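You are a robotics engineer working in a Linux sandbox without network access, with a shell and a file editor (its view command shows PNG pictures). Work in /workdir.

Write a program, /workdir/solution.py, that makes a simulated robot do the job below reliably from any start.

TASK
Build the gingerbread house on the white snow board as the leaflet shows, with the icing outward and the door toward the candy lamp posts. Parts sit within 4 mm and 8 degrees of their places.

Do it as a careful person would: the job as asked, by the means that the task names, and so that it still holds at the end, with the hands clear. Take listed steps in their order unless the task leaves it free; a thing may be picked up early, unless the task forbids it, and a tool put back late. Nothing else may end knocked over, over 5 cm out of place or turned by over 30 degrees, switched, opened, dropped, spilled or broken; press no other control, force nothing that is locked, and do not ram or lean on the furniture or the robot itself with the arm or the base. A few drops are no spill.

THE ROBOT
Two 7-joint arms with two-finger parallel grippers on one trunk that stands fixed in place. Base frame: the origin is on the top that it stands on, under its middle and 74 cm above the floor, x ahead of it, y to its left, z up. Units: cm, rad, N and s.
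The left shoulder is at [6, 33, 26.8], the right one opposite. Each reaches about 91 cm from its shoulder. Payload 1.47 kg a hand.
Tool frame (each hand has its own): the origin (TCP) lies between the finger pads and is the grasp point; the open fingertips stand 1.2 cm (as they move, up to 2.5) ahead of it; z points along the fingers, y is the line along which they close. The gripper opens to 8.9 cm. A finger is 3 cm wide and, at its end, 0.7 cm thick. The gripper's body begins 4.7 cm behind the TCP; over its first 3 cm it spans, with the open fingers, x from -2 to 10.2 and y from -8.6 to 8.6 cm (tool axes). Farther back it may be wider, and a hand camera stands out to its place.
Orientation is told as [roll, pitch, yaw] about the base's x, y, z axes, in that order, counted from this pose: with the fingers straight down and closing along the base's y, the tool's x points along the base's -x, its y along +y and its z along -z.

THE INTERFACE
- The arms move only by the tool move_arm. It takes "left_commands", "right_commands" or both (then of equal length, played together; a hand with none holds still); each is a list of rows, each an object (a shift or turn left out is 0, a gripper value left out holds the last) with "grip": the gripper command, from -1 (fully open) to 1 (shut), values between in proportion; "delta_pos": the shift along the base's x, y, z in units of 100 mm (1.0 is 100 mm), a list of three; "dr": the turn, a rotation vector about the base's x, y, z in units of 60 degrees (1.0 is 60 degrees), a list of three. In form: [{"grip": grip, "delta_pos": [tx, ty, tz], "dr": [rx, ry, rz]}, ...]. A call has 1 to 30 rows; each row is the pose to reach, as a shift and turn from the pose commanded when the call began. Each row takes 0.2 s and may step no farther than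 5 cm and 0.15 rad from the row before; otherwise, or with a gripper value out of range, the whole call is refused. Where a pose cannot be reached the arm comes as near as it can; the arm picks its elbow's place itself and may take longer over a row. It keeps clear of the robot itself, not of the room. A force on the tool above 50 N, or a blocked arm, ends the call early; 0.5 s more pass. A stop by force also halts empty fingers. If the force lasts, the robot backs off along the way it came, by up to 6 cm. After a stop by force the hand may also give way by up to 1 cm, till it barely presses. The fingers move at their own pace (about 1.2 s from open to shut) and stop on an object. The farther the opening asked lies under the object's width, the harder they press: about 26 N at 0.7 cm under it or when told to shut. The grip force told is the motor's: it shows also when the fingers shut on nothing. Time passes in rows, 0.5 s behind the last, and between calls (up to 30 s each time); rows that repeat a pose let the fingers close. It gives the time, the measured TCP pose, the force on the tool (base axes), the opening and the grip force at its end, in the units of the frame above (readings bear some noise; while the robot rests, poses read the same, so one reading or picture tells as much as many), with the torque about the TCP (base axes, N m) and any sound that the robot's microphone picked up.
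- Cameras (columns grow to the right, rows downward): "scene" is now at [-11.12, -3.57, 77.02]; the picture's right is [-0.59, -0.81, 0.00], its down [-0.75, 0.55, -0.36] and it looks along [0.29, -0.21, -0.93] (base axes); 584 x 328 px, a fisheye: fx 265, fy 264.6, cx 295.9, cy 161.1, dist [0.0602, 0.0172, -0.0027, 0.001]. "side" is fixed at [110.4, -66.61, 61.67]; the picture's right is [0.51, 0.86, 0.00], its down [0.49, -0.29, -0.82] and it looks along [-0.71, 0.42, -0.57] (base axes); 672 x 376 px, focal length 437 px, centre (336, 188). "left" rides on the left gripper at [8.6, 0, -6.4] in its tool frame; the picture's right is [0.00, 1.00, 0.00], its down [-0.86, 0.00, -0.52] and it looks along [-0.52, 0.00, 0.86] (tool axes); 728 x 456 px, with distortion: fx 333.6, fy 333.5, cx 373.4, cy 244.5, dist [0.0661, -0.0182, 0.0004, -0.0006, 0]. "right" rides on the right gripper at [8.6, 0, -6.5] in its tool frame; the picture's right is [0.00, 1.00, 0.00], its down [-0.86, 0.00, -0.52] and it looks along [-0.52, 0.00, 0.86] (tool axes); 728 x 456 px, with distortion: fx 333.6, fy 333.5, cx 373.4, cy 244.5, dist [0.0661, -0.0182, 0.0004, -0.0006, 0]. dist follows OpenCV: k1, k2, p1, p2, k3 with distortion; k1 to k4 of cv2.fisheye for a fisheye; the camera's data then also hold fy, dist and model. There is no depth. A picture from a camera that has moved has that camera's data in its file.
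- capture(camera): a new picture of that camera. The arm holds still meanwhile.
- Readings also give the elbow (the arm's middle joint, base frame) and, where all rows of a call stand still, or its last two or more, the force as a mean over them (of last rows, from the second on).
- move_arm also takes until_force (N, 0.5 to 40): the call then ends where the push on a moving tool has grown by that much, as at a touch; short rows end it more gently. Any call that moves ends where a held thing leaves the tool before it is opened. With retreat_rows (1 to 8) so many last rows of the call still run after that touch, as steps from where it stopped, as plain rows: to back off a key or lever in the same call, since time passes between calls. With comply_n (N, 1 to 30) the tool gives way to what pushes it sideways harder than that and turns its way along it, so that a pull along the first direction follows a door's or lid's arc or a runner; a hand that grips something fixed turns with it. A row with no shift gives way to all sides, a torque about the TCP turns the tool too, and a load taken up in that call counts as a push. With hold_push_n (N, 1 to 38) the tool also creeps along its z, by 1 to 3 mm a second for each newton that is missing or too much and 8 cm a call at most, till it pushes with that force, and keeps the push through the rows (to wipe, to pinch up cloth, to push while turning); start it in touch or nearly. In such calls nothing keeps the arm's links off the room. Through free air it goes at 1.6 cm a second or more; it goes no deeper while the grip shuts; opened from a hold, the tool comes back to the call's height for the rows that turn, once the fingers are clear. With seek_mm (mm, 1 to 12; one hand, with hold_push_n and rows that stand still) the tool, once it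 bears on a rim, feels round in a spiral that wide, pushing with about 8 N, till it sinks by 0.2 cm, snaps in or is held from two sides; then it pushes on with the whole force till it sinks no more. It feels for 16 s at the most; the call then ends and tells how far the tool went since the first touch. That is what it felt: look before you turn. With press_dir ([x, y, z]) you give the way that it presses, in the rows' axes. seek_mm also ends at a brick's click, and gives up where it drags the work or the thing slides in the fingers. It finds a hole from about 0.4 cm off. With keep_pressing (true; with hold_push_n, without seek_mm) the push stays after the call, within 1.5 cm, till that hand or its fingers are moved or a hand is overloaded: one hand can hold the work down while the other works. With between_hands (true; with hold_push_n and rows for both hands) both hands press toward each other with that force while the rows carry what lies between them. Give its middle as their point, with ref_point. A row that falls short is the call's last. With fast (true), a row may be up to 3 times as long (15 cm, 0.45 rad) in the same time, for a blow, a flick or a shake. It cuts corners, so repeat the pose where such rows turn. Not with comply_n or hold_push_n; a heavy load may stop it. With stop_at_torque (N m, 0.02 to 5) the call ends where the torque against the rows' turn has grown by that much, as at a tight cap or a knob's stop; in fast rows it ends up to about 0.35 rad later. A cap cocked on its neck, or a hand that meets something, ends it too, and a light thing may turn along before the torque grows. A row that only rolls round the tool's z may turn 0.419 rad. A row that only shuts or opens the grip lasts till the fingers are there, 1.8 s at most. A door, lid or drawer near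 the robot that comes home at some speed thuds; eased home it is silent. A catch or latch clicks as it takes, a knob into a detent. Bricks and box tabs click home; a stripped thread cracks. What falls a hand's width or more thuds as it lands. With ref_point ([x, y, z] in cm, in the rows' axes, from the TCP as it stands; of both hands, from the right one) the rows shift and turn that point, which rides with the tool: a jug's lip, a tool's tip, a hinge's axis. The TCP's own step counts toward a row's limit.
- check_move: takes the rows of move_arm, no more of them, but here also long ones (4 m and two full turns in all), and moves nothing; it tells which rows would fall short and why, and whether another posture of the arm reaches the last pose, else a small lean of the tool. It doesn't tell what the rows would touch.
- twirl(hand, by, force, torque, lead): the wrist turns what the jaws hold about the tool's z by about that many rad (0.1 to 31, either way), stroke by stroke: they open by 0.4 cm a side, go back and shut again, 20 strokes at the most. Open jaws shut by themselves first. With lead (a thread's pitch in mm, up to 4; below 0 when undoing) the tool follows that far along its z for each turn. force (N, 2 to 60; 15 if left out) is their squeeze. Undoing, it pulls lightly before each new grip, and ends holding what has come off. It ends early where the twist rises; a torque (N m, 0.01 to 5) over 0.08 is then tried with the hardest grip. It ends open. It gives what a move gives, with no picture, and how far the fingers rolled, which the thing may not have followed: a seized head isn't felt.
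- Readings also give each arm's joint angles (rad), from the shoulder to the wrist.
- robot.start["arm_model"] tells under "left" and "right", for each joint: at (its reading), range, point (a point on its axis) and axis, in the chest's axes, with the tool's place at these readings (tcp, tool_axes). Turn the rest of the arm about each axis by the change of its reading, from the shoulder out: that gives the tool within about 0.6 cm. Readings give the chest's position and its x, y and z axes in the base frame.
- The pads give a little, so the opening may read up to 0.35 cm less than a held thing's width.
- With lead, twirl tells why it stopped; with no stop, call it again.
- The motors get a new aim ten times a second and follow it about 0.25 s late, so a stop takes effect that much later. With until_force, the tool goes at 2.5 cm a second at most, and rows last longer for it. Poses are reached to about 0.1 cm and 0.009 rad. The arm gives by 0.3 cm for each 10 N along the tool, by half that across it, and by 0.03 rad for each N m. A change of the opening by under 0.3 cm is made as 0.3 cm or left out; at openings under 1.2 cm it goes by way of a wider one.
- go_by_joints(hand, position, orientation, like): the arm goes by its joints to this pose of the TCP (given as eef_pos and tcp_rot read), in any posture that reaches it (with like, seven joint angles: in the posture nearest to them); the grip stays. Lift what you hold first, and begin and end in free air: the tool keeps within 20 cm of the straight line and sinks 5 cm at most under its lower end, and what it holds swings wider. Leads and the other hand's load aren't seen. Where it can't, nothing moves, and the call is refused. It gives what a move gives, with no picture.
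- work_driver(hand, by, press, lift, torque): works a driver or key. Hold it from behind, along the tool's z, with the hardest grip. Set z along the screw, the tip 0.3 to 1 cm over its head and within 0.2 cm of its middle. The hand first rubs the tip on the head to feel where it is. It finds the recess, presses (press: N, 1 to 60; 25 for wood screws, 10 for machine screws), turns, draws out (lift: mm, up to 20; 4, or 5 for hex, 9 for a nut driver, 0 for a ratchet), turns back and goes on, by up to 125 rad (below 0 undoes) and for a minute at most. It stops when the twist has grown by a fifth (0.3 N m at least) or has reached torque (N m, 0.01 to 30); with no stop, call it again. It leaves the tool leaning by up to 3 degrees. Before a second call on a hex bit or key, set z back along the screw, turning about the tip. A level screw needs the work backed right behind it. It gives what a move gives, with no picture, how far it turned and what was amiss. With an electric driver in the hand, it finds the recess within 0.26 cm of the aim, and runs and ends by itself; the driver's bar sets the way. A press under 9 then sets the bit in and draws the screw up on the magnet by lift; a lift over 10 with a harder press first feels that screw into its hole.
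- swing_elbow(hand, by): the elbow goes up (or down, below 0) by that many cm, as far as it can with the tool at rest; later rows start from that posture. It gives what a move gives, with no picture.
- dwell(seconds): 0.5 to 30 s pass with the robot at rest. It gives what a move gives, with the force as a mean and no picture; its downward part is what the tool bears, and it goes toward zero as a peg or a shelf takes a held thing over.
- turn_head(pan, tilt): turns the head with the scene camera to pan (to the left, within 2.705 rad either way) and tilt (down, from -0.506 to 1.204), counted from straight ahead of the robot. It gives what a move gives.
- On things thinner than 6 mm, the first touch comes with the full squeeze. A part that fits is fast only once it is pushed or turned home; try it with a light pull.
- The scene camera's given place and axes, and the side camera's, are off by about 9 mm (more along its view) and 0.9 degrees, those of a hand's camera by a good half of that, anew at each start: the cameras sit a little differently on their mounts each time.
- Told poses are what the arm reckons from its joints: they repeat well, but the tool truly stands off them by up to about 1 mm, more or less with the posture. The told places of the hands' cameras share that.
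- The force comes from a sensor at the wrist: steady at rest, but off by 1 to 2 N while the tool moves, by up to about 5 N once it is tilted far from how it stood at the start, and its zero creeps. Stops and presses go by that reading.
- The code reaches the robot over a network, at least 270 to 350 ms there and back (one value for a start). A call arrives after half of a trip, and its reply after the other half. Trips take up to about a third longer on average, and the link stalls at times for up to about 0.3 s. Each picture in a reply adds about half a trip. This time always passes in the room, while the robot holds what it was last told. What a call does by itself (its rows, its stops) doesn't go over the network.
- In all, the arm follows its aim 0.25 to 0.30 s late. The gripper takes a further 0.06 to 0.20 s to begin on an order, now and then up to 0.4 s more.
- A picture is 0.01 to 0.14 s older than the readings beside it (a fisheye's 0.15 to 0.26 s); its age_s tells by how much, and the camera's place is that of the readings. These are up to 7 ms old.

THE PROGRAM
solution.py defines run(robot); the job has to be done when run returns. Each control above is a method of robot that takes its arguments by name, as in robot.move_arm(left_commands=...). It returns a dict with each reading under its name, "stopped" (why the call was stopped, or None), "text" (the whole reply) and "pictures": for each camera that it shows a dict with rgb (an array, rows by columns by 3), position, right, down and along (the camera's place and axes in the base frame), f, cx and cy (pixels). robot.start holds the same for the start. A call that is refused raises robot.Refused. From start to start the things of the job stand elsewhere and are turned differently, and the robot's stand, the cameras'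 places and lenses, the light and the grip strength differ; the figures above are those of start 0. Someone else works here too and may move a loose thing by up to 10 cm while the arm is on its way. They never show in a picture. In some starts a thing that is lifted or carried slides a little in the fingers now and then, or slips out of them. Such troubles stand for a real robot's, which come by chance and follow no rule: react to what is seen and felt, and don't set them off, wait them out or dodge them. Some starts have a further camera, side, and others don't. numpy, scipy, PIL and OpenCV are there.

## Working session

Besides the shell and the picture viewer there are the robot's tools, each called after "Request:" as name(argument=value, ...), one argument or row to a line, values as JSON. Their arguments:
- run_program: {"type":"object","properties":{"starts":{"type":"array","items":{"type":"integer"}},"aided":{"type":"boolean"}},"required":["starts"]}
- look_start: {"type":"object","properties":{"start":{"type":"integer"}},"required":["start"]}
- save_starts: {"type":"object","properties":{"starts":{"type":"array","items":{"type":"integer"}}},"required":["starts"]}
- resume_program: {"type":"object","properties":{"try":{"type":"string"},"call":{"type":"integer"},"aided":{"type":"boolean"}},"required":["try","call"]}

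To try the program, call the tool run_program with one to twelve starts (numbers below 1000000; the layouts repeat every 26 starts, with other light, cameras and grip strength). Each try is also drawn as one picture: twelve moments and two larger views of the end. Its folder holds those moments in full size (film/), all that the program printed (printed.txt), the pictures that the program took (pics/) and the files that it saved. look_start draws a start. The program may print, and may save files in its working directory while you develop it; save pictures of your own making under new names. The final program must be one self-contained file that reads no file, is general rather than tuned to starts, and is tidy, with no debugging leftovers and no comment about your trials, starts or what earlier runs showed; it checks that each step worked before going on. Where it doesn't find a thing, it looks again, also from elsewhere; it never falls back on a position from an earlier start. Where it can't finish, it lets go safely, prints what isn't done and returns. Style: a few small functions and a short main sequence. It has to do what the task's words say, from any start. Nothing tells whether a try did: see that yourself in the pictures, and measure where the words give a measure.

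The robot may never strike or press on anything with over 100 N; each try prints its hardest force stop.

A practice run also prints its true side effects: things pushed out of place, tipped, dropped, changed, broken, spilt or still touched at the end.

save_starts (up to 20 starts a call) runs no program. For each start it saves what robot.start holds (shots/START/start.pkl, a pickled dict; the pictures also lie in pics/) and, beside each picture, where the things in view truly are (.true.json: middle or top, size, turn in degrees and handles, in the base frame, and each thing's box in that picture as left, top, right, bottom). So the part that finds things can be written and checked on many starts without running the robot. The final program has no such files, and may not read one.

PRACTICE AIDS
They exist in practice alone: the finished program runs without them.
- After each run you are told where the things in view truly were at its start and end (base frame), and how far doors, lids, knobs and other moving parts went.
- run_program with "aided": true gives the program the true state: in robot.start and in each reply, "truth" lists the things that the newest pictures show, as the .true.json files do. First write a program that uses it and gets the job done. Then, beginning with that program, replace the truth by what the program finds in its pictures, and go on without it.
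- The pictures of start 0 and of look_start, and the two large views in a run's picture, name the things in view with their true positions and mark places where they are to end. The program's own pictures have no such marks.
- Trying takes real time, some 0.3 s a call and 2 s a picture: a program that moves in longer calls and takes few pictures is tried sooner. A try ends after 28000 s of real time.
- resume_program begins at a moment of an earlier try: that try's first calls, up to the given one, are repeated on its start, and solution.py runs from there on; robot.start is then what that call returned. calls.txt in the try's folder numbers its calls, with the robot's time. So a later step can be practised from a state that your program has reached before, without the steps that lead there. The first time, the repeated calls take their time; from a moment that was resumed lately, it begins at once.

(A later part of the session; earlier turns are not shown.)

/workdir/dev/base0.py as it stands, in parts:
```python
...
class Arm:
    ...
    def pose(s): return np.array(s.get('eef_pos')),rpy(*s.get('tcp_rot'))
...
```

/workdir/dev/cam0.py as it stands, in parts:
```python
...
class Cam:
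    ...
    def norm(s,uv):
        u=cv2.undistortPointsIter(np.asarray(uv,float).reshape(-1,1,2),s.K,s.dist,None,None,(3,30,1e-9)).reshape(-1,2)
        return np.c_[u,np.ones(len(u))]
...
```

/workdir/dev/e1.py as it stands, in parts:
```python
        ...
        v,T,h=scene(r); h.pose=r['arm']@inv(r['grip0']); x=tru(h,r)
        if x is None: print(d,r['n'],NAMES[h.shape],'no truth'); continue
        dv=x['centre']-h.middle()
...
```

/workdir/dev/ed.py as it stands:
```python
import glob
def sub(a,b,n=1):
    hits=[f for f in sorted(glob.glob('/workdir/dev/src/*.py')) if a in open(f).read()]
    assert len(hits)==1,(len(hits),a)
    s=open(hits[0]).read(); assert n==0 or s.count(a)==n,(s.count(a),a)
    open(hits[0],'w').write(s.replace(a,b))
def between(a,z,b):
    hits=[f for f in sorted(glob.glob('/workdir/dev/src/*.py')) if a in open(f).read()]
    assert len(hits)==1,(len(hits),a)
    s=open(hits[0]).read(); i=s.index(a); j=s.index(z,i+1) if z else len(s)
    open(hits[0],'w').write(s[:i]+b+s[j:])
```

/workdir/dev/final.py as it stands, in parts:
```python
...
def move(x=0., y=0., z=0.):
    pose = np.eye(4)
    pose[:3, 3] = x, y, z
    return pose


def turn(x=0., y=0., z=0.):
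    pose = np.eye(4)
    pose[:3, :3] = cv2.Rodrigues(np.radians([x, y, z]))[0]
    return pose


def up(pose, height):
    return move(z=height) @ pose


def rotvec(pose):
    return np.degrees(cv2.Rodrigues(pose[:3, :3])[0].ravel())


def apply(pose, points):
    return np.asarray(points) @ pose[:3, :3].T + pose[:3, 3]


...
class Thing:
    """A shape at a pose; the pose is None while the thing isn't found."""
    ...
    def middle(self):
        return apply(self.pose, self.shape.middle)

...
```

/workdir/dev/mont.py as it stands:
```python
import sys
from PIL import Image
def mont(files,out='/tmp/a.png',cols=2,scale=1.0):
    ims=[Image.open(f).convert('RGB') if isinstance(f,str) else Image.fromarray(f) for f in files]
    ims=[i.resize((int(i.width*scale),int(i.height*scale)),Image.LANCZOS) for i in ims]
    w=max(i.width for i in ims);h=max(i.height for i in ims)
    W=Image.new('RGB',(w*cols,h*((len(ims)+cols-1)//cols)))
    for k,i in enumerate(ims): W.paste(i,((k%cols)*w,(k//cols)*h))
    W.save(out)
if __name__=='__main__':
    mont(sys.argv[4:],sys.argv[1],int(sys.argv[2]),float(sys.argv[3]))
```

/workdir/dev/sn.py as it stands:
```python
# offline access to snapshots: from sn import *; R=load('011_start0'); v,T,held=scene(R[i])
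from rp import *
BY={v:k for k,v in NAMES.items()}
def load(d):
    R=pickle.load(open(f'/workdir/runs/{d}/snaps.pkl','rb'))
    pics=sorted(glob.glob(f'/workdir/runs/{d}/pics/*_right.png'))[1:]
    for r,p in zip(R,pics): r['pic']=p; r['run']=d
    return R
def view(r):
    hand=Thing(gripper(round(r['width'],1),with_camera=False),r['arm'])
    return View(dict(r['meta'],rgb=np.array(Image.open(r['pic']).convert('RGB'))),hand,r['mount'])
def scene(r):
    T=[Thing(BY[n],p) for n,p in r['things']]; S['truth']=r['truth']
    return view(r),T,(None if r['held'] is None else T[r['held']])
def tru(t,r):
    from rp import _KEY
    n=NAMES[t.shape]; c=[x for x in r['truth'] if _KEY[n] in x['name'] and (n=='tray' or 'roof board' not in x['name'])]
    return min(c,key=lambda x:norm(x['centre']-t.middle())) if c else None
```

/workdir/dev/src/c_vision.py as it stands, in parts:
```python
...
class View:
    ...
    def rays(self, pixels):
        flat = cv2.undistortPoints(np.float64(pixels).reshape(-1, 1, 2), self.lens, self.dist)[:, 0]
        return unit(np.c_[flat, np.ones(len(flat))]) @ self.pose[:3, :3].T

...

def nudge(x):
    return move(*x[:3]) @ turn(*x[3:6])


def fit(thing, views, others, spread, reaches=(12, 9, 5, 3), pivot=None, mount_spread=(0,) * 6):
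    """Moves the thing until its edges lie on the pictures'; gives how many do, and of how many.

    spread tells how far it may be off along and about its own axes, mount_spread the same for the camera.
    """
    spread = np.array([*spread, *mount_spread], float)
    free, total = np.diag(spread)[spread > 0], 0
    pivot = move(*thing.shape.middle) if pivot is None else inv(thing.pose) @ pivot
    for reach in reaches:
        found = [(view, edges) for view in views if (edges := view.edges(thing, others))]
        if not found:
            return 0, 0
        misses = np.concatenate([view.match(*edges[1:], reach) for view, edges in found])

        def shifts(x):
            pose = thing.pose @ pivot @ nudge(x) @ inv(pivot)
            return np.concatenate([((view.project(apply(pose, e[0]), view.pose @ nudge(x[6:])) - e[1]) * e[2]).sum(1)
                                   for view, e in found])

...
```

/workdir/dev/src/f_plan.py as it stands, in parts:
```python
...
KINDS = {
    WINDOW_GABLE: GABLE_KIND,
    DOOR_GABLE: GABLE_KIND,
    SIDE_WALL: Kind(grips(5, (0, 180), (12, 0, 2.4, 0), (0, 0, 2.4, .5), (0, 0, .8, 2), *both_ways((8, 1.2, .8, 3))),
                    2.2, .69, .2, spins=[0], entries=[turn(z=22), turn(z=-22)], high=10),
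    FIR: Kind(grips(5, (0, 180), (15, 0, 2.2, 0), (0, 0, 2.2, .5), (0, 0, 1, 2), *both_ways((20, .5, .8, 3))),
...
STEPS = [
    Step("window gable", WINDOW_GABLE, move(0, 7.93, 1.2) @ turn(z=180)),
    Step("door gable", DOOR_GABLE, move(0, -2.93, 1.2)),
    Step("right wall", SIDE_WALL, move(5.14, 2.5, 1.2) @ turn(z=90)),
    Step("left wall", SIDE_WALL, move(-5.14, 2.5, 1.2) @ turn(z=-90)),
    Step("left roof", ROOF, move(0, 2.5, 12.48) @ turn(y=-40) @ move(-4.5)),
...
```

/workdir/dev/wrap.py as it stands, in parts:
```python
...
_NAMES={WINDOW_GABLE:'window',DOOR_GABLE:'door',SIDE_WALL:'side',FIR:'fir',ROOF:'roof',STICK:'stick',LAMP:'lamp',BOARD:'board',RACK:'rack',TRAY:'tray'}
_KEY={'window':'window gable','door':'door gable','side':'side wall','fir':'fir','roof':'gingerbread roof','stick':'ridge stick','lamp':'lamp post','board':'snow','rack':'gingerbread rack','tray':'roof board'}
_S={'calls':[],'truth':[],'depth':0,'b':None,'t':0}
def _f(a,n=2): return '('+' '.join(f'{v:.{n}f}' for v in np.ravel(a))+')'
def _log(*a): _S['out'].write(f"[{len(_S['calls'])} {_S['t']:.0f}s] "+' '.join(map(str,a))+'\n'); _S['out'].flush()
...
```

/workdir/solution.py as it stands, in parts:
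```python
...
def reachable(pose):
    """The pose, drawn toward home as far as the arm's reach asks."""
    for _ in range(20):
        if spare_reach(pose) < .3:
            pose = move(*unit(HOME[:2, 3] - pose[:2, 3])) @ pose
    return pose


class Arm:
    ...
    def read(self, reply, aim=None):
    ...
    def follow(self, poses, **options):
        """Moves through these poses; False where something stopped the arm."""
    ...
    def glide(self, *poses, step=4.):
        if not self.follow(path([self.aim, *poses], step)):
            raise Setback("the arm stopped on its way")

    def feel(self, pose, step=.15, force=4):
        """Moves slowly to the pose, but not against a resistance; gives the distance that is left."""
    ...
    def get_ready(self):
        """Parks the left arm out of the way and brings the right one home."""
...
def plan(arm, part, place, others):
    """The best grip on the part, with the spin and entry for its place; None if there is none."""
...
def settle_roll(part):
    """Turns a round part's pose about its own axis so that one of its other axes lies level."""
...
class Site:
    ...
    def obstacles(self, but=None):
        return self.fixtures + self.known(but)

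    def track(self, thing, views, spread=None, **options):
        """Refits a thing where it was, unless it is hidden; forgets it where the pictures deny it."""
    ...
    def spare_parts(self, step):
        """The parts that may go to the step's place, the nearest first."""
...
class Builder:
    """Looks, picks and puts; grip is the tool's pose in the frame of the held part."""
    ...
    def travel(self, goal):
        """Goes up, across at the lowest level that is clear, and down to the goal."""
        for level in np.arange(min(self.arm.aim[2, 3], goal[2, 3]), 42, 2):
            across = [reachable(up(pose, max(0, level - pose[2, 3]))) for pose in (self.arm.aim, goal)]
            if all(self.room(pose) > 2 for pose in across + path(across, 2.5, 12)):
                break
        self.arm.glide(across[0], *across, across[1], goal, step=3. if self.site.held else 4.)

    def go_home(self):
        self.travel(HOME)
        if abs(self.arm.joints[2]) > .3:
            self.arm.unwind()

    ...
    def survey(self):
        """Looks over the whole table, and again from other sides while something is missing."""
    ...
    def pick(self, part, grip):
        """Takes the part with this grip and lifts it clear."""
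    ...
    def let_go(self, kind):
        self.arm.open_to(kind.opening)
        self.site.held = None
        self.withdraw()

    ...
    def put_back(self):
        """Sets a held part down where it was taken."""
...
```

```bash
cd /workdir/dev && cp -r src src_011 && python3 - <<'E'
from ed import *
between('def nudge(x):','def fit(','''def nudge(x):
    """A small shift (x[:3]), turn (x[3:6]) and stretch along y (x[6])."""
    return move(*x[:3]) @ turn(*x[3:6]) @ np.diag([1, 1 + x[6], 1, 1])


''')
sub('''    spread = np.array([*spread, *mount_spread], float)
''','''    spread = np.array([*spread, 0][:7] + [*mount_spread, 0], float)
''')
sub('nudge(x[6:])','nudge(x[7:])',2)
E
cat > e2.py <<'E'
from sn import *
import rp
fit=rp.fit
def measure(r,v,T,h,spread,slides,pen=3,reaches=(12,9,5,3),squash=None):
    others=[t for t in T if t is not h]; p0=r['arm']@inv(r['grip0']); arm=r['arm']
    s=min(1,r['width']/KINDS[h.shape].thickness) if squash is None else squash
    pivot=move(*arm[:3,3])@turn(z=np.degrees(np.arctan2(*arm[1::-1,1]))-90)
    out=[]
    for sl in slides:
        h.pose=arm@np.diag([1,s,1,1])@inv(arm)@up(p0,-sl)
        hits,ex=fit(h,[v],others,spread,reaches=reaches,pivot=pivot)
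        out.append((hits-ex/4-pen*(sl>0),hits,ex,sl,h.pose))
    return sorted(out,key=lambda o:-o[0]),p0
if __name__=='__main__':
  for d in ('011_start0','011_start1','011_start4'):
    for r in load(d):
        if r['held'] is None or 'regard' not in r['caller']: continue
        v,T,h=scene(r)
        if NAMES[h.shape] not in sys.argv[1]: continue
        out,p0=measure(r,v,T,h,(.08,.1,.4,1,1.5,1,.04),np.arange(0,4.1,.5))
        h.pose=p0; x=tru(h,r); true=(x['centre']-h.middle())@p0[:3,:3]
        def rel(p):
            h.pose=p; return (h.middle()-apply(p0,h.shape.middle))@p0[:3,:3]
        o=out[0]; e=rel(o[4]); alt=[q for q in out if abs(rel(q[4])[2]-e[2])>.4][:1]
        print(d[-1],r['n'],NAMES[h.shape],'foot',x['foot_top_z'][0],'true',true.round(1),'ERR',e-true,'rot',rotvec(inv(p0)@o[4]).round(1),'s %.2f'%np.linalg.det(o[4]),o[1:3],[(q[1:3],round(rel(q[4])[2],1)) for q in alt])
E
python3 e2.py window,door | sed 's/np.float64//g; s/  */ /g' | cut -c1-170
```

```text
0 35 window foot 5.7 true [-0. 0.1 -0.1] ERR [ 0.05 -0.06 -0.06] rot [-0.3 -0.3 -0.4] s 0.90 (60, 73) [((52, 85), (-1.4))]
0 38 window foot 3.6 true [-0. 0.1 -0.1] ERR [-0.01 -0.05 0.1 ] rot [-0.4 0.3 -0.3] s 0.90 (64, 71) [((54, 85), (-1.0))]
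0 42 window foot 2.2 true [-0. 0.2 -0.1] ERR [ 0.04 -0.15 -0.05] rot [ 0.3 -0.3 0.2] s 0.88 (36, 62) [((38, 66), (-1.8))]
0 46 window foot 3.3 true [-0. 0.1 -0. ] ERR [-0.03 -0.13 0. ] rot [-0.4 0.2 -0.2] s 0.91 (70, 74) [((57, 86), (-1.0))]
0 50 window foot 2.3 true [-0.1 0.1 -0.1] ERR [ 0.1 -0.08 -0.11] rot [0.2 0.1 0.2] s 0.88 (34, 64) [((35, 68), (-0.7))]
0 54 window foot 3.2 true [-0.1 0.1 -0. ] ERR [ 0.08 -0.16 -0.18] rot [ 0. -0.1 0.3] s 0.87 (47, 81) [((36, 67), (-1.0))]
0 58 window foot 2.3 true [-0.1 0.1 -0.1] ERR [ 0.12 -0.1 0.04] rot [ 0.1 -0.2 0.5] s 0.87 (37, 73) [((19, 65), (-1.6))]
0 62 window foot 3.0 true [-0.1 0.1 -0.1] ERR [ 0.07 -0.1 0. ] rot [ 0. -0. 0.2] s 0.87 (52, 78) [((46, 79), (-1.0))]
0 66 window foot 2.0 true [-0.1 0.1 -0.1] ERR [ 0. -0.08 -0.01] rot [-0.4 0.3 -0.4] s 0.91 (51, 59) [((39, 62), (-1.5))]
0 70 window foot 4.5 true [-0. 0.1 -0.1] ERR [ 0.02 -0.14 0.08] rot [-0.2 0.1 -0.5] s 0.91 (57, 75) [((46, 88), (-0.9))]
0 73 window foot 3.6 true [-0.1 0.1 0. ] ERR [ 0.09 -0.14 -0.09] rot [ 0.4 -0.1 0.3] s 0.88 (45, 79) [((40, 89), (-0.8))]
0 77 window foot 5.9 true [-0.1 0.2 -0. ] ERR [ 0.08 -0.15 -0.03] rot [-0. -0.3 0.1] s 0.88 (48, 76) [((42, 84), (-0.7))]
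0 80 window foot 4.0 true [-0. 0.1 0. ] ERR [ 0.04 -0.15 -0.07] rot [0.1 0. 0. ] s 0.87 (59, 78) [((43, 88), (-1.5))]
0 119 window foot 2.4 true [-0. 0. -3.3] ERR [0.08 0.02 0.19] rot [ 0.1 -0.1 -1.2] s 0.88 (82, 99) [((76, 98), (-2.5))]
0 122 window foot 2.4 true [ 0. 0. -3.3] ERR [0.07 0.03 0.1 ] rot [ 0.3 -0.4 -1. ] s 0.89 (41, 58) [((38, 60), (0.0))]
0 126 window foot 2.0 true [-0.1 0.1 -3.3] ERR [ 0.08 -0.06 -0.42] rot [ 0.4 0.4 -0.6] s 0.88 (61, 75) [((44, 55), (-3.2))]
0 130 window foot 5.3 true [-0. 0.1 -3.3] ERR [-0.01 -0.05 -0.58] rot [ 0.2 0.3 -1.2] s 0.89 (52, 77) [((55, 94), (-1.9))]
0 133 window foot 4.6 true [-0.1 0.1 -3.2] ERR [ 0.1 -0.05 0.02] rot [-0. -0.2 -1.3] s 0.89 (73, 84) [((49, 85), (-2.6))]
0 154 door foot 5.6 true [ 0. -0. -0.1] ERR [-0.01 0.04 0.15] rot [0.4 0. 0. ] s 0.95 (46, 65) [((32, 83), (-1.4))]
0 157 door foot 2.9 true [ 0. -0. -0.1] ERR [0.01 0.04 0.2 ] rot [-0.1 -0.1 -0.2] s 0.97 (29, 46) [((17, 55), (-1.4))]
0 161 door foot 1.2 true [ 0. -0. -0.1] ERR [-0.03 0.06 0.18] rot [-0.3 0. -0.1] s 0.89 (16, 39) [((25, 66), (-1.1))]
0 165 door foot 3.6 true [-0. -0. 0.] ERR [-0.02 0.13 -0.06] rot [ 0.5 0.2 -0.3] s 0.86 (51, 83) [((29, 90), (-4.0))]
0 169 door foot 1.2 true [-0. 0. 0.] ERR [ 0.06 -0.03 -0.1 ] rot [ 0.2 -0.6 -0.3] s 0.89 (29, 58) [((22, 65), (-1.4))]
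0 173 door foot 3.9 true [ 0. -0.1 0. ] ERR [ 0.03 0.18 -2.02] rot [ 0.5 0. -0.9] s 0.88 (45, 100) [((28, 71), (-0.0))]
0 176 door foot 2.2 true [-0. -0.1 -0.1] ERR [-0. 0.16 0.04] rot [ 0.6 -0.1 -0.2] s 0.86 (60, 77) [((36, 80), (-1.1))]
0 180 door foot 4.4 true [-0.1 -0. -0.1] ERR [0.08 0.06 0.19] rot [ 0.4 -0.3 -0.3] s 0.90 (44, 65) [((31, 80), (-3.0))]
0 183 door foot 2.2 true [-0.1 0. -0.1] ERR [0.08 0.05 0.15] rot [ 0.2 0.2 -0.1] s 0.88 (27, 82) [((20, 67), (-0.4))]
0 314 door foot 5.6 true [-0.1 0.2 0.7] ERR [ 0.07 -0.14 -0.66] rot [ 0.7 -0. 0.1] s 0.88 (28, 70) [((21, 73), (-0.7))]
0 317 door foot 2.9 true [-0. 0.2 0.7] ERR [ 0.03 -0.11 -0.73] rot [ 0.5 -0.3 0.7] s 0.87 (31, 84) [((28, 84), (-0.7))]
0 320 door foot 1.7 true [0. 0.2 0.7] ERR [ 0.03 -0.08 -0.69] rot [ 0.8 -0.4 0.2] s 0.89 (31, 77) [((24, 74), (-0.8))]
0 454 door foot 5.6 true [-0.1 -0. 0.3] ERR [ 0.08 0.07 -0.1 ] rot [ 0.4 -0.2 -0.7] s 0.88 (43, 63) [((54, 97), (-1.9))]
0 457 door foot 5.0 true [ 0. -0. 0.2] ERR [ 0.01 0.15 -0.78] rot [ 0.7 -0.1 -1.1] s 0.89 (60, 86) [((45, 67), (0.0))]
0 460 door foot 3.5 true [-0. 0. 0.2] ERR [ 0.04 0.04 -0.17] rot [ 0.4 -0.2 -0.7] s 0.88 (49, 67) [((52, 71), (-0.5))]
1 35 window foot 5.7 true [-0. 0. -0.1] ERR [ 0.06 -0.04 -0.1 ] rot [-0.2 -0.4 -0.1] s 0.88 (25, 28) [((13, 44), (-1.5))]
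1 38 window foot 3.2 true [ 0. 0.1 -0. ] ERR [ 0.01 -0.08 -0.2 ] rot [-0.1 -0.3 -0.2] s 0.87 (26, 30) [((22, 38), (-0.6))]
1 42 window foot 2.0 true [0. 0.1 0.1] ERR [-0. -0.07 -0.22] rot [-0.1 -0.2 -0.1] s 0.88 (19, 25) [((13, 38), (-1.9))]
1 46 window foot 3.4 true [-0. 0.1 -0. ] ERR [ 0.04 -0.11 -0.2 ] rot [-0.2 -0.2 -0.1] s 0.88 (30, 30) [((15, 42), (-1.9))]
1 50 window foot 1.9 true [-0. 0.1 -0. ] ERR [ 0.05 -0.07 -0.16] rot [-0.1 -0.2 -0.2] s 0.88 (24, 27) [((11, 37), (-1.4))]
1 54 window foot 2.9 true [-0.1 0.1 -0. ] ERR [ 0.1 -0.13 -0.14] rot [-0.2 -0.4 -0.1] s 0.88 (30, 30) [((19, 38), (-0.7))]
1 58 window foot 1.6 true [-0. 0.1 -0. ] ERR [ 0.05 -0.05 -0.2 ] rot [-0.1 -0.4 -0.2] s 0.88 (28, 30) [((13, 41), (-1.5))]
1 62 window foot 3.0 true [-0. 0. -0.] ERR [ 0.03 -0.02 -0.15] rot [-0.1 -0.4 -0.1] s 0.87 (28, 28) [((25, 38), (-0.6))]
1 66 window foot 1.6 true [-0.1 0.1 -0. ] ERR [ 0.08 -0.08 -0.21] rot [-0. -0.4 -0.2] s 0.88 (23, 27) [((14, 35), (-1.5))]
1 70 window foot 2.9 true [-0.1 0. -0. ] ERR [ 0.09 -0.04 -0.17] rot [-0.1 -0.4 -0.1] s 0.87 (29, 30) [((25, 38), (-0.6))]
1 74 window foot 1.7 true [-0. 0.1 -0. ] ERR [ 0.06 -0.07 -0.15] rot [-0.1 -0.3 -0.2] s 0.88 (27, 30) [((14, 41), (-1.4))]
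1 78 window foot 3.0 true [-0.1 0.1 0. ] ERR [ 0.09 -0.04 -0.22] rot [ 0. -0.4 -0.2] s 0.87 (29, 30) [((25, 38), (-0.6))]
1 82 window foot 1.6 true [-0.1 0. -0. ] ERR [ 0.11 -0.02 -0.21] rot [ 0. -0.3 -0.2] s 0.88 (23, 27) [((12, 35), (-1.5))]
1 123 window foot 5.7 true [-0. 0.1 -0.1] ERR [ 0.04 -0.03 -0.06] rot [ 0.1 -0.2 -0.2] s 0.87 (26, 28) [((11, 42), (-1.4))]
1 126 window foot 3.2 true [ 0. 0.1 -0. ] ERR [ 0.01 -0.06 -0.12] rot [ 0.2 -0.1 0.1] s 0.87 (26, 28) [((22, 36), (-0.7))]
1 130 window foot 1.8 true [-0.1 0.1 0. ] ERR [ 0.11 -0.09 -0.1 ] rot [ 0.2 -0.3 -0.1] s 0.86 (20, 25) [((21, 31), (-0.6))]
1 152 door foot 5.6 true [-0.1 -0. -0. ] ERR [0.07 0.02 0.08] rot [ 0.1 0.3 -0.1] s 0.86 (25, 28) [((37, 79), (-1.5))]
1 155 door foot 2.7 true [-0.1 -0.1 -0. ] ERR [0.06 0.04 0.06] rot [ 0. 0. -0.1] s 0.86 (22, 28) [((12, 37), (-1.0))]
1 159 door foot 1.9 true [-0.1 0. -0. ] ERR [ 0.05 -0.02 0.01] rot [-0. 0. -0.2] s 0.88 (18, 25) [((13, 35), (-0.7))]
1 163 door foot 3.2 true [-0. -0. 0.] ERR [ 0.01 -0.01 -0.02] rot [ 0. -0. -0.2] s 0.86 (28, 28) [((24, 53), (-1.5))]
1 167 door foot 1.9 true [-0.1 0. -0. ] ERR [ 0.04 -0.01 0.09] rot [ 0.1 0.1 -0.2] s 0.87 (22, 28) [((19, 33), (-0.4))]
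1 171 door foot 2.9 true [-0.1 -0. -0.1] ERR [0.08 0.02 0.03] rot [-0.3 0. -0.2] s 0.88 (26, 28) [((21, 30), (-0.5))]
1 175 door foot 1.9 true [-0. -0. -0.] ERR [-0. 0.02 0.03] rot [ 0.1 0.2 -0.2] s 0.87 (20, 25) [((27, 55), (-2.0))]
1 179 door foot 2.9 true [-0. -0.1 -0. ] ERR [ 0. 0.06 -0.03] rot [-0. -0. -0.2] s 0.86 (25, 28) [((13, 39), (-1.2))]
1 182 door foot 1.2 true [-0.1 -0.1 -0.1] ERR [0.06 0.06 0.06] rot [ 0.2 0.1 -0.3] s 0.87 (17, 21) [((16, 31), (-0.5))]
1 263 door foot 5.7 true [-0.1 0.1 0.1] ERR [ 0.03 -0.03 -0.17] rot [0.2 0.7 0.2] s 0.86 (27, 34) [((24, 33), (-0.5))]
1 266 door foot 3.9 true [-0. 0. 0.1] ERR [-0. -0.01 -0.07] rot [-0. 0.1 0.1] s 0.87 (27, 36) [((25, 33), (-0.5))]
1 270 door foot 2.2 true [-0. -0. 0.] ERR [-0.01 0.06 0.07] rot [ 0.1 0.3 -0.3] s 0.82 (21, 36) [((18, 33), (-0.5))]
1 274 door foot 4.6 true [-0. 0.1 0. ] ERR [0.02 0.01 0.09] rot [ 0.2 0.3 -0.3] s 0.82 (27, 34) [((20, 33), (-0.5))]
1 277 door foot 2.9 true [-0. 0. 0.] ERR [0.01 0.03 0.11] rot [ 0. 0.2 -0.2] s 0.81 (21, 34) [((21, 33), (-0.4))]
4 35 window foot 5.6 true [0.1 0.1 0. ] ERR [-0.05 0.02 0.02] rot [-0.2 -0.3 -0.2] s 0.86 (38, 47) [((19, 49), (-1.5))]
4 38 window foot 4.1 true [ 0.1 0. -0.1] ERR [-0.04 0.03 0.03] rot [-0.2 -0.3 -0.2] s 0.86 (40, 47) [((29, 52), (-0.7))]
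4 41 window foot 2.5 true [ 0.1 0. -0. ] ERR [-0.09 0.01 0.03] rot [-0.2 0.4 -0.2] s 0.85 (43, 47) [((22, 49), (-3.0))]
4 63 door foot 5.6 true [-0. 0.1 -0.1] ERR [ 0.03 -0.05 -0.78] rot [ 0.1 -0. -0.2] s 0.87 (52, 83) [((36, 42), (-0.0))]
4 66 door foot 4.4 true [-0. 0.1 -0.1] ERR [ 0.04 -0.12 0.04] rot [ 0. -0.1 -0.1] s 0.86 (35, 42) [((19, 45), (-0.9))]
4 69 door foot 2.5 true [-0. 0.1 -0. ] ERR [ 0. -0.09 0.05] rot [-0. -0.2 -0.1] s 0.86 (35, 42) [((15, 40), (-1.0))]
4 119 door foot 5.5 true [-0. 0.2 0.2] ERR [ 0. -0.08 -2.13] rot [ 0.2 0. -0.1] s 0.80 (51, 87) [((44, 91), (-3.0))]
4 122 door foot 2.9 true [-0.1 0.1 0.3] ERR [ 0.13 -0.09 -0.02] rot [ 0.1 -0.3 -0.1] s 0.81 (45, 58) [((37, 65), (-0.5))]
4 126 door foot 1.4 true [-0.1 0.1 0.3] ERR [ 0.07 -0.04 -0.25] rot [ 0.4 -0.1 -0.1] s 0.80 (12, 57) [((16, 61), (-2.0))]
4 130 door foot 3.9 true [-0. 0.1 0.3] ERR [ 0.02 -0.06 -0.18] rot [-0. -0.1 -0.2] s 0.81 (45, 71) [((38, 78), (-0.4))]
4 133 door foot 1.8 true [-0.1 0.1 0.2] ERR [ 0.1 -0.08 -0.11] rot [ 0.1 0.1 -0.1] s 0.80 (29, 72) [((21, 58), (-1.4))]
```

```bash
cd /workdir/dev && cat > e3.py <<'E'
from sn import *
for d in ('011_start0','011_start1','011_start4'):
    last=None
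    for r in load(d):
        if r['held'] is None or 'regard' not in r['caller']: continue
        T=[Thing(BY[n],p) for n,p in r['things']]; h=T[r['held']]; est=h.pose; h.pose=r['arm']@inv(r['grip0']); x=tru(h,r)
        b=[q for q in r['truth'] if 'snow' in q['name']]
        if NAMES[h.shape] not in ('window','door','side') or not b or x['foot_top_z'][0]>2.45: continue
        B=move(*b[0]['centre'][:2])@turn(z=b[0]['yaw']); Be=T[0].pose
        st=min((s for s in STEPS if s.shape is h.shape),key=lambda s:norm(apply(B@s.place,h.shape.middle)-x['centre']))
        P=B@st.place; Pe=Be@st.place
        nomfoot=apply(inv(Pe)@h.pose,(0,0,0)); rv=rotvec(inv(Pe)@h.pose)
        print(d[-1],r['n'],NAMES[h.shape],'foot',x['foot_top_z'][0],'true mid off',(apply(inv(P),x['centre'])-h.shape.middle).round(2),'nominal foot off',nomfoot.round(2),'rot',rv.round(1),'tilt',x['tilt'],'dyaw',x['yaw']-b[0]['yaw'],b[0]['centre'][:2])
E
python3 e3.py | sed 's/  */ /g'
```

```text
0 42 window foot 2.2 true mid off [-0.08 -0. 1. ] nominal foot off [-0.08 -0. 1.06] rot [ 0.5 -0. 0.3] tilt 0 dyaw 180.0 [50.2, -19.8]
0 50 window foot 2.3 true mid off [-0.27 -0.05 1.1 ] nominal foot off [-0.18 0.08 1.18] rot [ 0.6 -0. 0.3] tilt 1 dyaw 180.0 [50.2, -19.8]
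0 58 window foot 2.3 true mid off [-0.39 0.02 1.2 ] nominal foot off [-0.24 0.07 1.26] rot [ 0.4 -0.6 0.3] tilt 1 dyaw 180.0 [50.2, -19.8]
0 66 window foot 2.0 true mid off [ 0.04 -0.07 0.9 ] nominal foot off [ 0.15 -0.01 0.96] rot [ 0. -0.8 0.3] tilt 1 dyaw 180.0 [50.2, -19.8]
0 119 window foot 2.4 true mid off [-0.05 -0.51 1.3 ] nominal foot off [-0.1 -0.39 4.58] rot [-0.1 0.5 -0.1] tilt 0 dyaw 180.0 [50.2, -19.8]
0 122 window foot 2.4 true mid off [-0.08 -0.41 1.2 ] nominal foot off [-0.18 -0.31 4.53] rot [-0.6 0.7 1. ] tilt 2 dyaw 181.0 [50.2, -19.8]
0 126 window foot 2.0 true mid off [-0.05 -0.1 0.9 ] nominal foot off [-0.06 -0.04 4.17] rot [0. 0.8 1.4] tilt 1 dyaw 181.0 [50.2, -19.8]
0 161 door foot 1.2 true mid off [0.1 0.09 0. ] nominal foot off [0.02 0.01 0.08] rot [ 0. 0.1 -0. ] tilt 0 dyaw 0.0 [50.2, -19.8]
0 169 door foot 1.2 true mid off [-0.03 0.17 0.1 ] nominal foot off [-0.07 0.03 0.08] rot [ 0.3 0.5 -0.1] tilt 0 dyaw 0.0 [50.2, -19.8]
0 176 door foot 2.2 true mid off [ 0.14 -0.1 1. ] nominal foot off [ 0.1 -0.13 1.09] rot [-0.7 0.7 0.9] tilt 1 dyaw 1.0 [50.2, -19.7]
0 183 door foot 2.2 true mid off [-0.37 -0.12 1.1 ] nominal foot off [-0.37 -0.23 1.19] rot [-0.5 1.1 1. ] tilt 1 dyaw 1.0 [50.2, -19.7]
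0 243 side foot 1.2 true mid off [ 0.19 -0.05 0.06] nominal foot off [0.03 0.04 0.03] rot [-0.1 -0.3 0.5] tilt 1 dyaw -89.0 [50.2, -19.7]
0 320 door foot 1.7 true mid off [0.1 0.09 1.3 ] nominal foot off [ 0.04 -0.36 0.6 ] rot [-1.4 -0.2 -0.6] tilt 5 dyaw -1.0 [50.1, -19.8]
0 348 side foot 1.6 true mid off [0.07 0.03 0.46] nominal foot off [-0.02 -0.07 0.7 ] rot [-0.7 -0.3 0.5] tilt 1 dyaw -89.0 [50.1, -19.8]
1 42 window foot 2.0 true mid off [-0.22 0.04 1.1 ] nominal foot off [-0.35 -0.06 1.04] rot [-0.5 1.8 -0.3] tilt 2 dyaw 180.0 [50.2, -21.2]
1 50 window foot 1.9 true mid off [-0.42 0.04 1. ] nominal foot off [-0.57 -0.11 1.02] rot [-0.7 2.5 -0.2] tilt 3 dyaw 180.0 [50.2, -21.2]
1 58 window foot 1.6 true mid off [-0.72 0.02 0.9 ] nominal foot off [-1.04 -0.02 0.92] rot [ 0.2 3.8 -0.2] tilt 4 dyaw 180.0 [50.2, -21.2]
1 66 window foot 1.6 true mid off [-0.52 0.03 0.9 ] nominal foot off [-0.76 -0.03 0.91] rot [ 0.2 3.7 -0.1] tilt 4 dyaw 180.0 [50.2, -21.2]
1 74 window foot 1.7 true mid off [-1.13 0.11 0.9 ] nominal foot off [-1.37 0.05 0.95] rot [ 0.3 3.6 -0. ] tilt 4 dyaw 180.0 [50.2, -21.2]
1 82 window foot 1.6 true mid off [-0.42 0.04 0.9 ] nominal foot off [-0.62 0.03 0.91] rot [0.2 3.4 0. ] tilt 3 dyaw 180.0 [50.2, -21.2]
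1 130 window foot 1.8 true mid off [-0.22 0.04 1. ] nominal foot off [-0.38 -0.03 0.98] rot [ 0. 2.3 -0.2] tilt 2 dyaw 180.0 [50.2, -21.2]
1 159 door foot 1.9 true mid off [0. 0.05 0.9 ] nominal foot off [ 0.15 -0.06 0.91] rot [-0.4 -1.3 0.2] tilt 2 dyaw 0.0 [50.2, -21.2]
1 167 door foot 1.9 true mid off [0.2 0.06 1. ] nominal foot off [0.42 0.05 1.04] rot [ 0.4 -1.9 0.2] tilt 2 dyaw 0.0 [50.2, -21.2]
1 175 door foot 1.9 true mid off [0.4 0.07 1. ] nominal foot off [0.54 0.04 1.04] rot [-0.1 -1.8 0.3] tilt 2 dyaw 0.0 [50.2, -21.2]
1 182 door foot 1.2 true mid off [-0.1 0.05 0. ] nominal foot off [-0.07 0.07 0.06] rot [-0.1 0.1 -0. ] tilt 0 dyaw 0.0 [50.2, -21.2]
1 211 side foot 1.2 true mid off [ 0.08 -0.05 0.06] nominal foot off [ 0.11 -0.07 -0.04] rot [-0.3 -0.2 -0.1] tilt 0 dyaw 90.0 [50.2, -21.2]
1 241 side foot 1.2 true mid off [0.08 0.08 0.06] nominal foot off [ 0.05 -0.01 -0. ] rot [ 0. -0.3 -0.3] tilt 0 dyaw -90.0 [50.2, -21.2]
1 270 door foot 2.2 true mid off [0.1 0.06 1. ] nominal foot off [ 0.13 -0.03 0.98] rot [-0.5 -0.7 -0.4] tilt 1 dyaw 0.0 [50.2, -21.2]
4 97 side foot 2.4 true mid off [0.13 0.02 1.26] nominal foot off [0.07 0.1 1.22] rot [ 0.1 0.4 -0. ] tilt 1 dyaw 90.0 [49.1, -23.0]
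4 126 door foot 1.4 true mid off [0.15 0.04 0.8 ] nominal foot off [ 0.29 -0.02 0.54] rot [-0.4 -1.5 0.1] tilt 4 dyaw 0.0 [49.1, -23.0]
4 133 door foot 1.8 true mid off [0.05 0.05 1.2 ] nominal foot off [ 0.19 -0.06 1. ] rot [-0.3 -1.4 1. ] tilt 4 dyaw 1.0 [49.1, -23.0]
4 161 side foot 2.3 true mid off [0.03 0.09 1.16] nominal foot off [-0.01 -0.08 1.08] rot [-0.4 0.2 -0.6] tilt 0 dyaw -91.0 [49.1, -23.0]
```

```bash
cd /workdir/dev && cat > x_insert.py <<'E'

def _trials(b,step,strategies):
    arm,site=b.arm,b.site
    part=site.spare_parts(step)[0]; settle_roll(part)
    grip,spin,entry=plan(arm,part,site.board.pose@step.place,site.obstacles(part))
    b.pick(part,grip); place=step.place@spin
    def over(h,dx=0,dy=0,att=np.eye(4)): return up(site.board.pose,h)@place@move(dx,dy)@att@b.grip
    b.travel(reachable(over(7)))
    arm.feel(over(1.7),.4)
    def look():
        v=b.look(); site.track(site.board,[v],(.3,.3,0,0,0,1))
        T=_S['truth']; n=_KEY[_NAMES[part.shape]]
        c=[x for x in T if n in x['name']]; bb=[x for x in T if 'snow' in x['name']]
        if not c or not bb: return 'no truth'
        x=min(c,key=lambda x:norm(x['centre']-part.middle()))
        return f"inhand{_f((x['centre']-part.middle())@part.pose[:3,:3],1)} tilt{x['tilt']} board{bb[0]['centre'][:2]}{bb[0]['yaw']}"
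    def raw(**k):
        r=b.robot.move_arm(**k); arm.read(r); return r
    for name in strategies:
        for dx,dy in (0,0),(.15,0),(-.15,0),(0,.15),(0,-.15),(.25,.15),(-.25,-.15):
            s=look(); arm.glide(over(1.7,dx,dy),over(1.5,dx,dy),step=.3); t0=_S['t']; note=''
            if name=='press': arm.feel(over(-.3,dx,dy),force=10)
            if name=='seek':
                if arm.feel(over(-.2,dx,dy))>.6:
                    r=raw(right_commands=[{}]*3,hold_push_n=9,seek_mm=3,press_dir=[0,0,-1]); note=str(r['stopped'])[:150]
            if name=='dither':
                ps=[over(h,dx+.17*np.cos(k*np.pi/3)*min(1,max(0,(h-.55)/.2)),dy+.17*np.sin(k*np.pi/3)*min(1,max(0,(h-.55)/.2))) for k,h in enumerate(np.linspace(1.3,.5,40))]
                note=str(arm.follow(ps,until_force=14)); arm.feel(over(-.2,dx,dy),force=8)
            if name=='corner':
                def c(h,x,a): return over(h,dx+x,dy,move(-5.48)@turn(y=-a)@move(5.48))
                arm.glide(c(1.5,.4,4.5),step=.3); l1=arm.feel(c(.55,.4,4.5),force=8); l2=arm.feel(c(.55,-.15,4.5),step=.08,force=4)
                h0=arm.aim; piv=arm.aim@inv(b.grip)@move(-5.48)
                l3=arm.feel(piv@turn(y=4.5)@inv(piv)@h0,force=10); arm.feel(up(arm.aim,-.8),force=8); note=_f([l1,l2,l3])
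            end=apply(inv(site.board.pose@place)@arm.pose@inv(b.grip),(0,0,0))
            _log('TRIAL',_NAMES[part.shape],name,(dx,dy),'OK' if end[2]<.3 else 'FAIL',_f(end),'%.0fs'%(_S['t']-t0),'| before',s,note)
            arm.glide(up(arm.aim,1.7-end[2]),step=.3)
    _log('TRIAL end',look())
    arm.glide(over(1.5),step=.3)
    if arm.feel(over(-.2))>.6: raw(right_commands=[{}]*3,hold_push_n=9,seek_mm=3,press_dir=[0,0,-1])
    part.pose=site.board.pose@place
    b.let_go(KINDS[part.shape]); b.go_home()
def _run(robot):
    b=Builder(robot); b.arm.get_ready(); b.survey()
    for k,s in (9,('press','seek','dither')),(7,('press','seek','dither')),(0,('corner','press','seek','dither')):
        try: _trials(b,STEPS[k],s)
        except (Setback,robot.Refused) as e:
            _log('TRIAL setback',e); b.put_back(); b.survey()
E
cat src/*.py wrap.py x_insert.py > ../solution.py; python3 -c "exec(open('/workdir/solution.py').read())"
```

```text
(no output)
```

Request:
run_program(
  starts=[1,4],
  aided=true,
)

```text
start 1: the program ran to its end; ended at 1017 s after 472 calls; force stops 0; side effects: gh fir broken; picture: runs/012_start1/film.png
truly, at the start (base frame, cm): white snow board middle [50.2, -21.2, 1.2], turned -2.0 degrees; gingerbread window gable middle [23.5, -6.8, 6.5], turned 0.0 degrees; gingerbread door gable middle [23.5, -12.4, 6.5], turned 0.0 degrees; gingerbread side wall middle [23.5, -18.0, 4.2], turned 0.0 degrees; gingerbread side wall middle [23.5, -23.6, 4.2], turned 0.0 degrees; gingerbread roof middle [72.5, -8.6, 2.3], turned 90.0 degrees; gingerbread roof middle [72.5, -20.2, 2.3], turned 90.0 degrees; peppermint ridge stick middle [72.5, -29.2, 2.3], turned 90.0 degrees; candy lamp post middle [11.4, -24.1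, 2.8], turned 49.0 degrees; candy lamp post middle [29.6, -26.6, 3.8], turned 14.0 degrees; iced fir cookie middle [23.5, -29.2, 4.4], turned 0.0 degrees; gingerbread leaflet middle [42.4, 11.7, 13.3], turned 2.0 degrees; gingerbread rack middle [23.5, -18.0, 1.2], turned 0.0 degrees; roof board middle [72.5, -18.0, 1.1], turned 0.0 degrees
truly, at the end (base frame, cm): white snow board middle [50.3, -21.5, 1.2], turned -2.0 degrees; gingerbread window gable middle [50.6, -13.6, 7.3], turned 179.0 degrees; gingerbread door gable middle [23.5, -12.4, 6.5], turned 0.0 degrees; gingerbread side wall middle [23.5, -18.0, 4.2], turned 0.0 degrees; gingerbread side wall middle [23.5, -23.6, 4.2], turned 0.0 degrees; gingerbread roof middle [72.5, -8.6, 2.3], turned 90.0 degrees; gingerbread roof middle [72.5, -20.2, 2.3], turned 90.0 degrees; peppermint ridge stick middle [72.5, -29.2, 2.3], turned 90.0 degrees; candy lamp post middle [11.4, -24.1, 2.8], turned 49.0 degrees; candy lamp post middle [50.9, -29.9, 2.6], turned 101.0 degrees; iced fir cookie middle [1175.0, -435.0, -6070.6], turned 0.0 degrees; gingerbread rack middle [23.5, -18.0, 1.2], turned 0.0 degrees; gingerbread leaflet middle [42.4, 11.7, 13.3], turned 2.0 degrees; roof board middle [72.5, -18.0, 1.1], turned 0.0 degrees

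start 4: the program ran to its end; ended at 883 s after 400 calls; force stops 0; side effects: gh fir broken; picture: runs/012_start4/film.png
truly, at the start (base frame, cm): white snow board middle [49.1, -23.0, 1.2], turned 3.0 degrees; gingerbread window gable middle [23.5, -6.8, 6.5], turned 0.0 degrees; gingerbread door gable middle [23.5, -12.4, 6.5], turned 0.0 degrees; gingerbread side wall middle [23.5, -18.0, 4.2], turned 0.0 degrees; gingerbread side wall middle [23.5, -23.6, 4.2], turned 0.0 degrees; gingerbread roof middle [72.5, -8.6, 2.3], turned 90.0 degrees; gingerbread roof middle [72.5, -20.2, 2.3], turned 90.0 degrees; peppermint ridge stick middle [72.5, -29.2, 2.3], turned 90.0 degrees; candy lamp post middle [12.7, -12.9, 2.8], turned 167.0 degrees; candy lamp post middle [34.0, -18.8, 2.8], turned -48.0 degrees; iced fir cookie middle [23.5, -29.2, 4.4], turned 0.0 degrees; gingerbread leaflet middle [39.7, 10.0, 13.3], turned 0.0 degrees; gingerbread rack middle [23.5, -18.0, 1.2], turned 0.0 degrees
truly, at the end (base frame, cm): white snow board middle [49.0, -23.1, 1.2], turned 4.0 degrees; gingerbread window gable middle [23.4, -6.9, 6.5], turned 0.0 degrees; gingerbread door gable middle [23.5, -12.4, 6.5], turned 0.0 degrees; gingerbread side wall middle [23.5, -18.0, 4.2], turned 0.0 degrees; gingerbread side wall middle [23.5, -23.6, 4.2], turned 0.0 degrees; gingerbread roof middle [72.5, -8.6, 2.3], turned 90.0 degrees; gingerbread roof middle [72.5, -20.2, 2.3], turned 90.0 degrees; peppermint ridge stick middle [72.5, -29.2, 2.3], turned 90.0 degrees; candy lamp post middle [12.7, -12.9, 2.8], turned 167.0 degrees; candy lamp post middle [33.8, -19.0, 2.8], turned -46.0 degrees; iced fir cookie middle [1174.9, -435.2, -6070.6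], turned 1.0 degrees; gingerbread rack middle [23.5, -18.0, 1.2], turned 0.0 degrees; gingerbread leaflet middle [39.7, 10.0, 13.3], turned 0.0 degrees; roof board middle [72.5, -18.0, 1.1], turned 0.0 degrees
```

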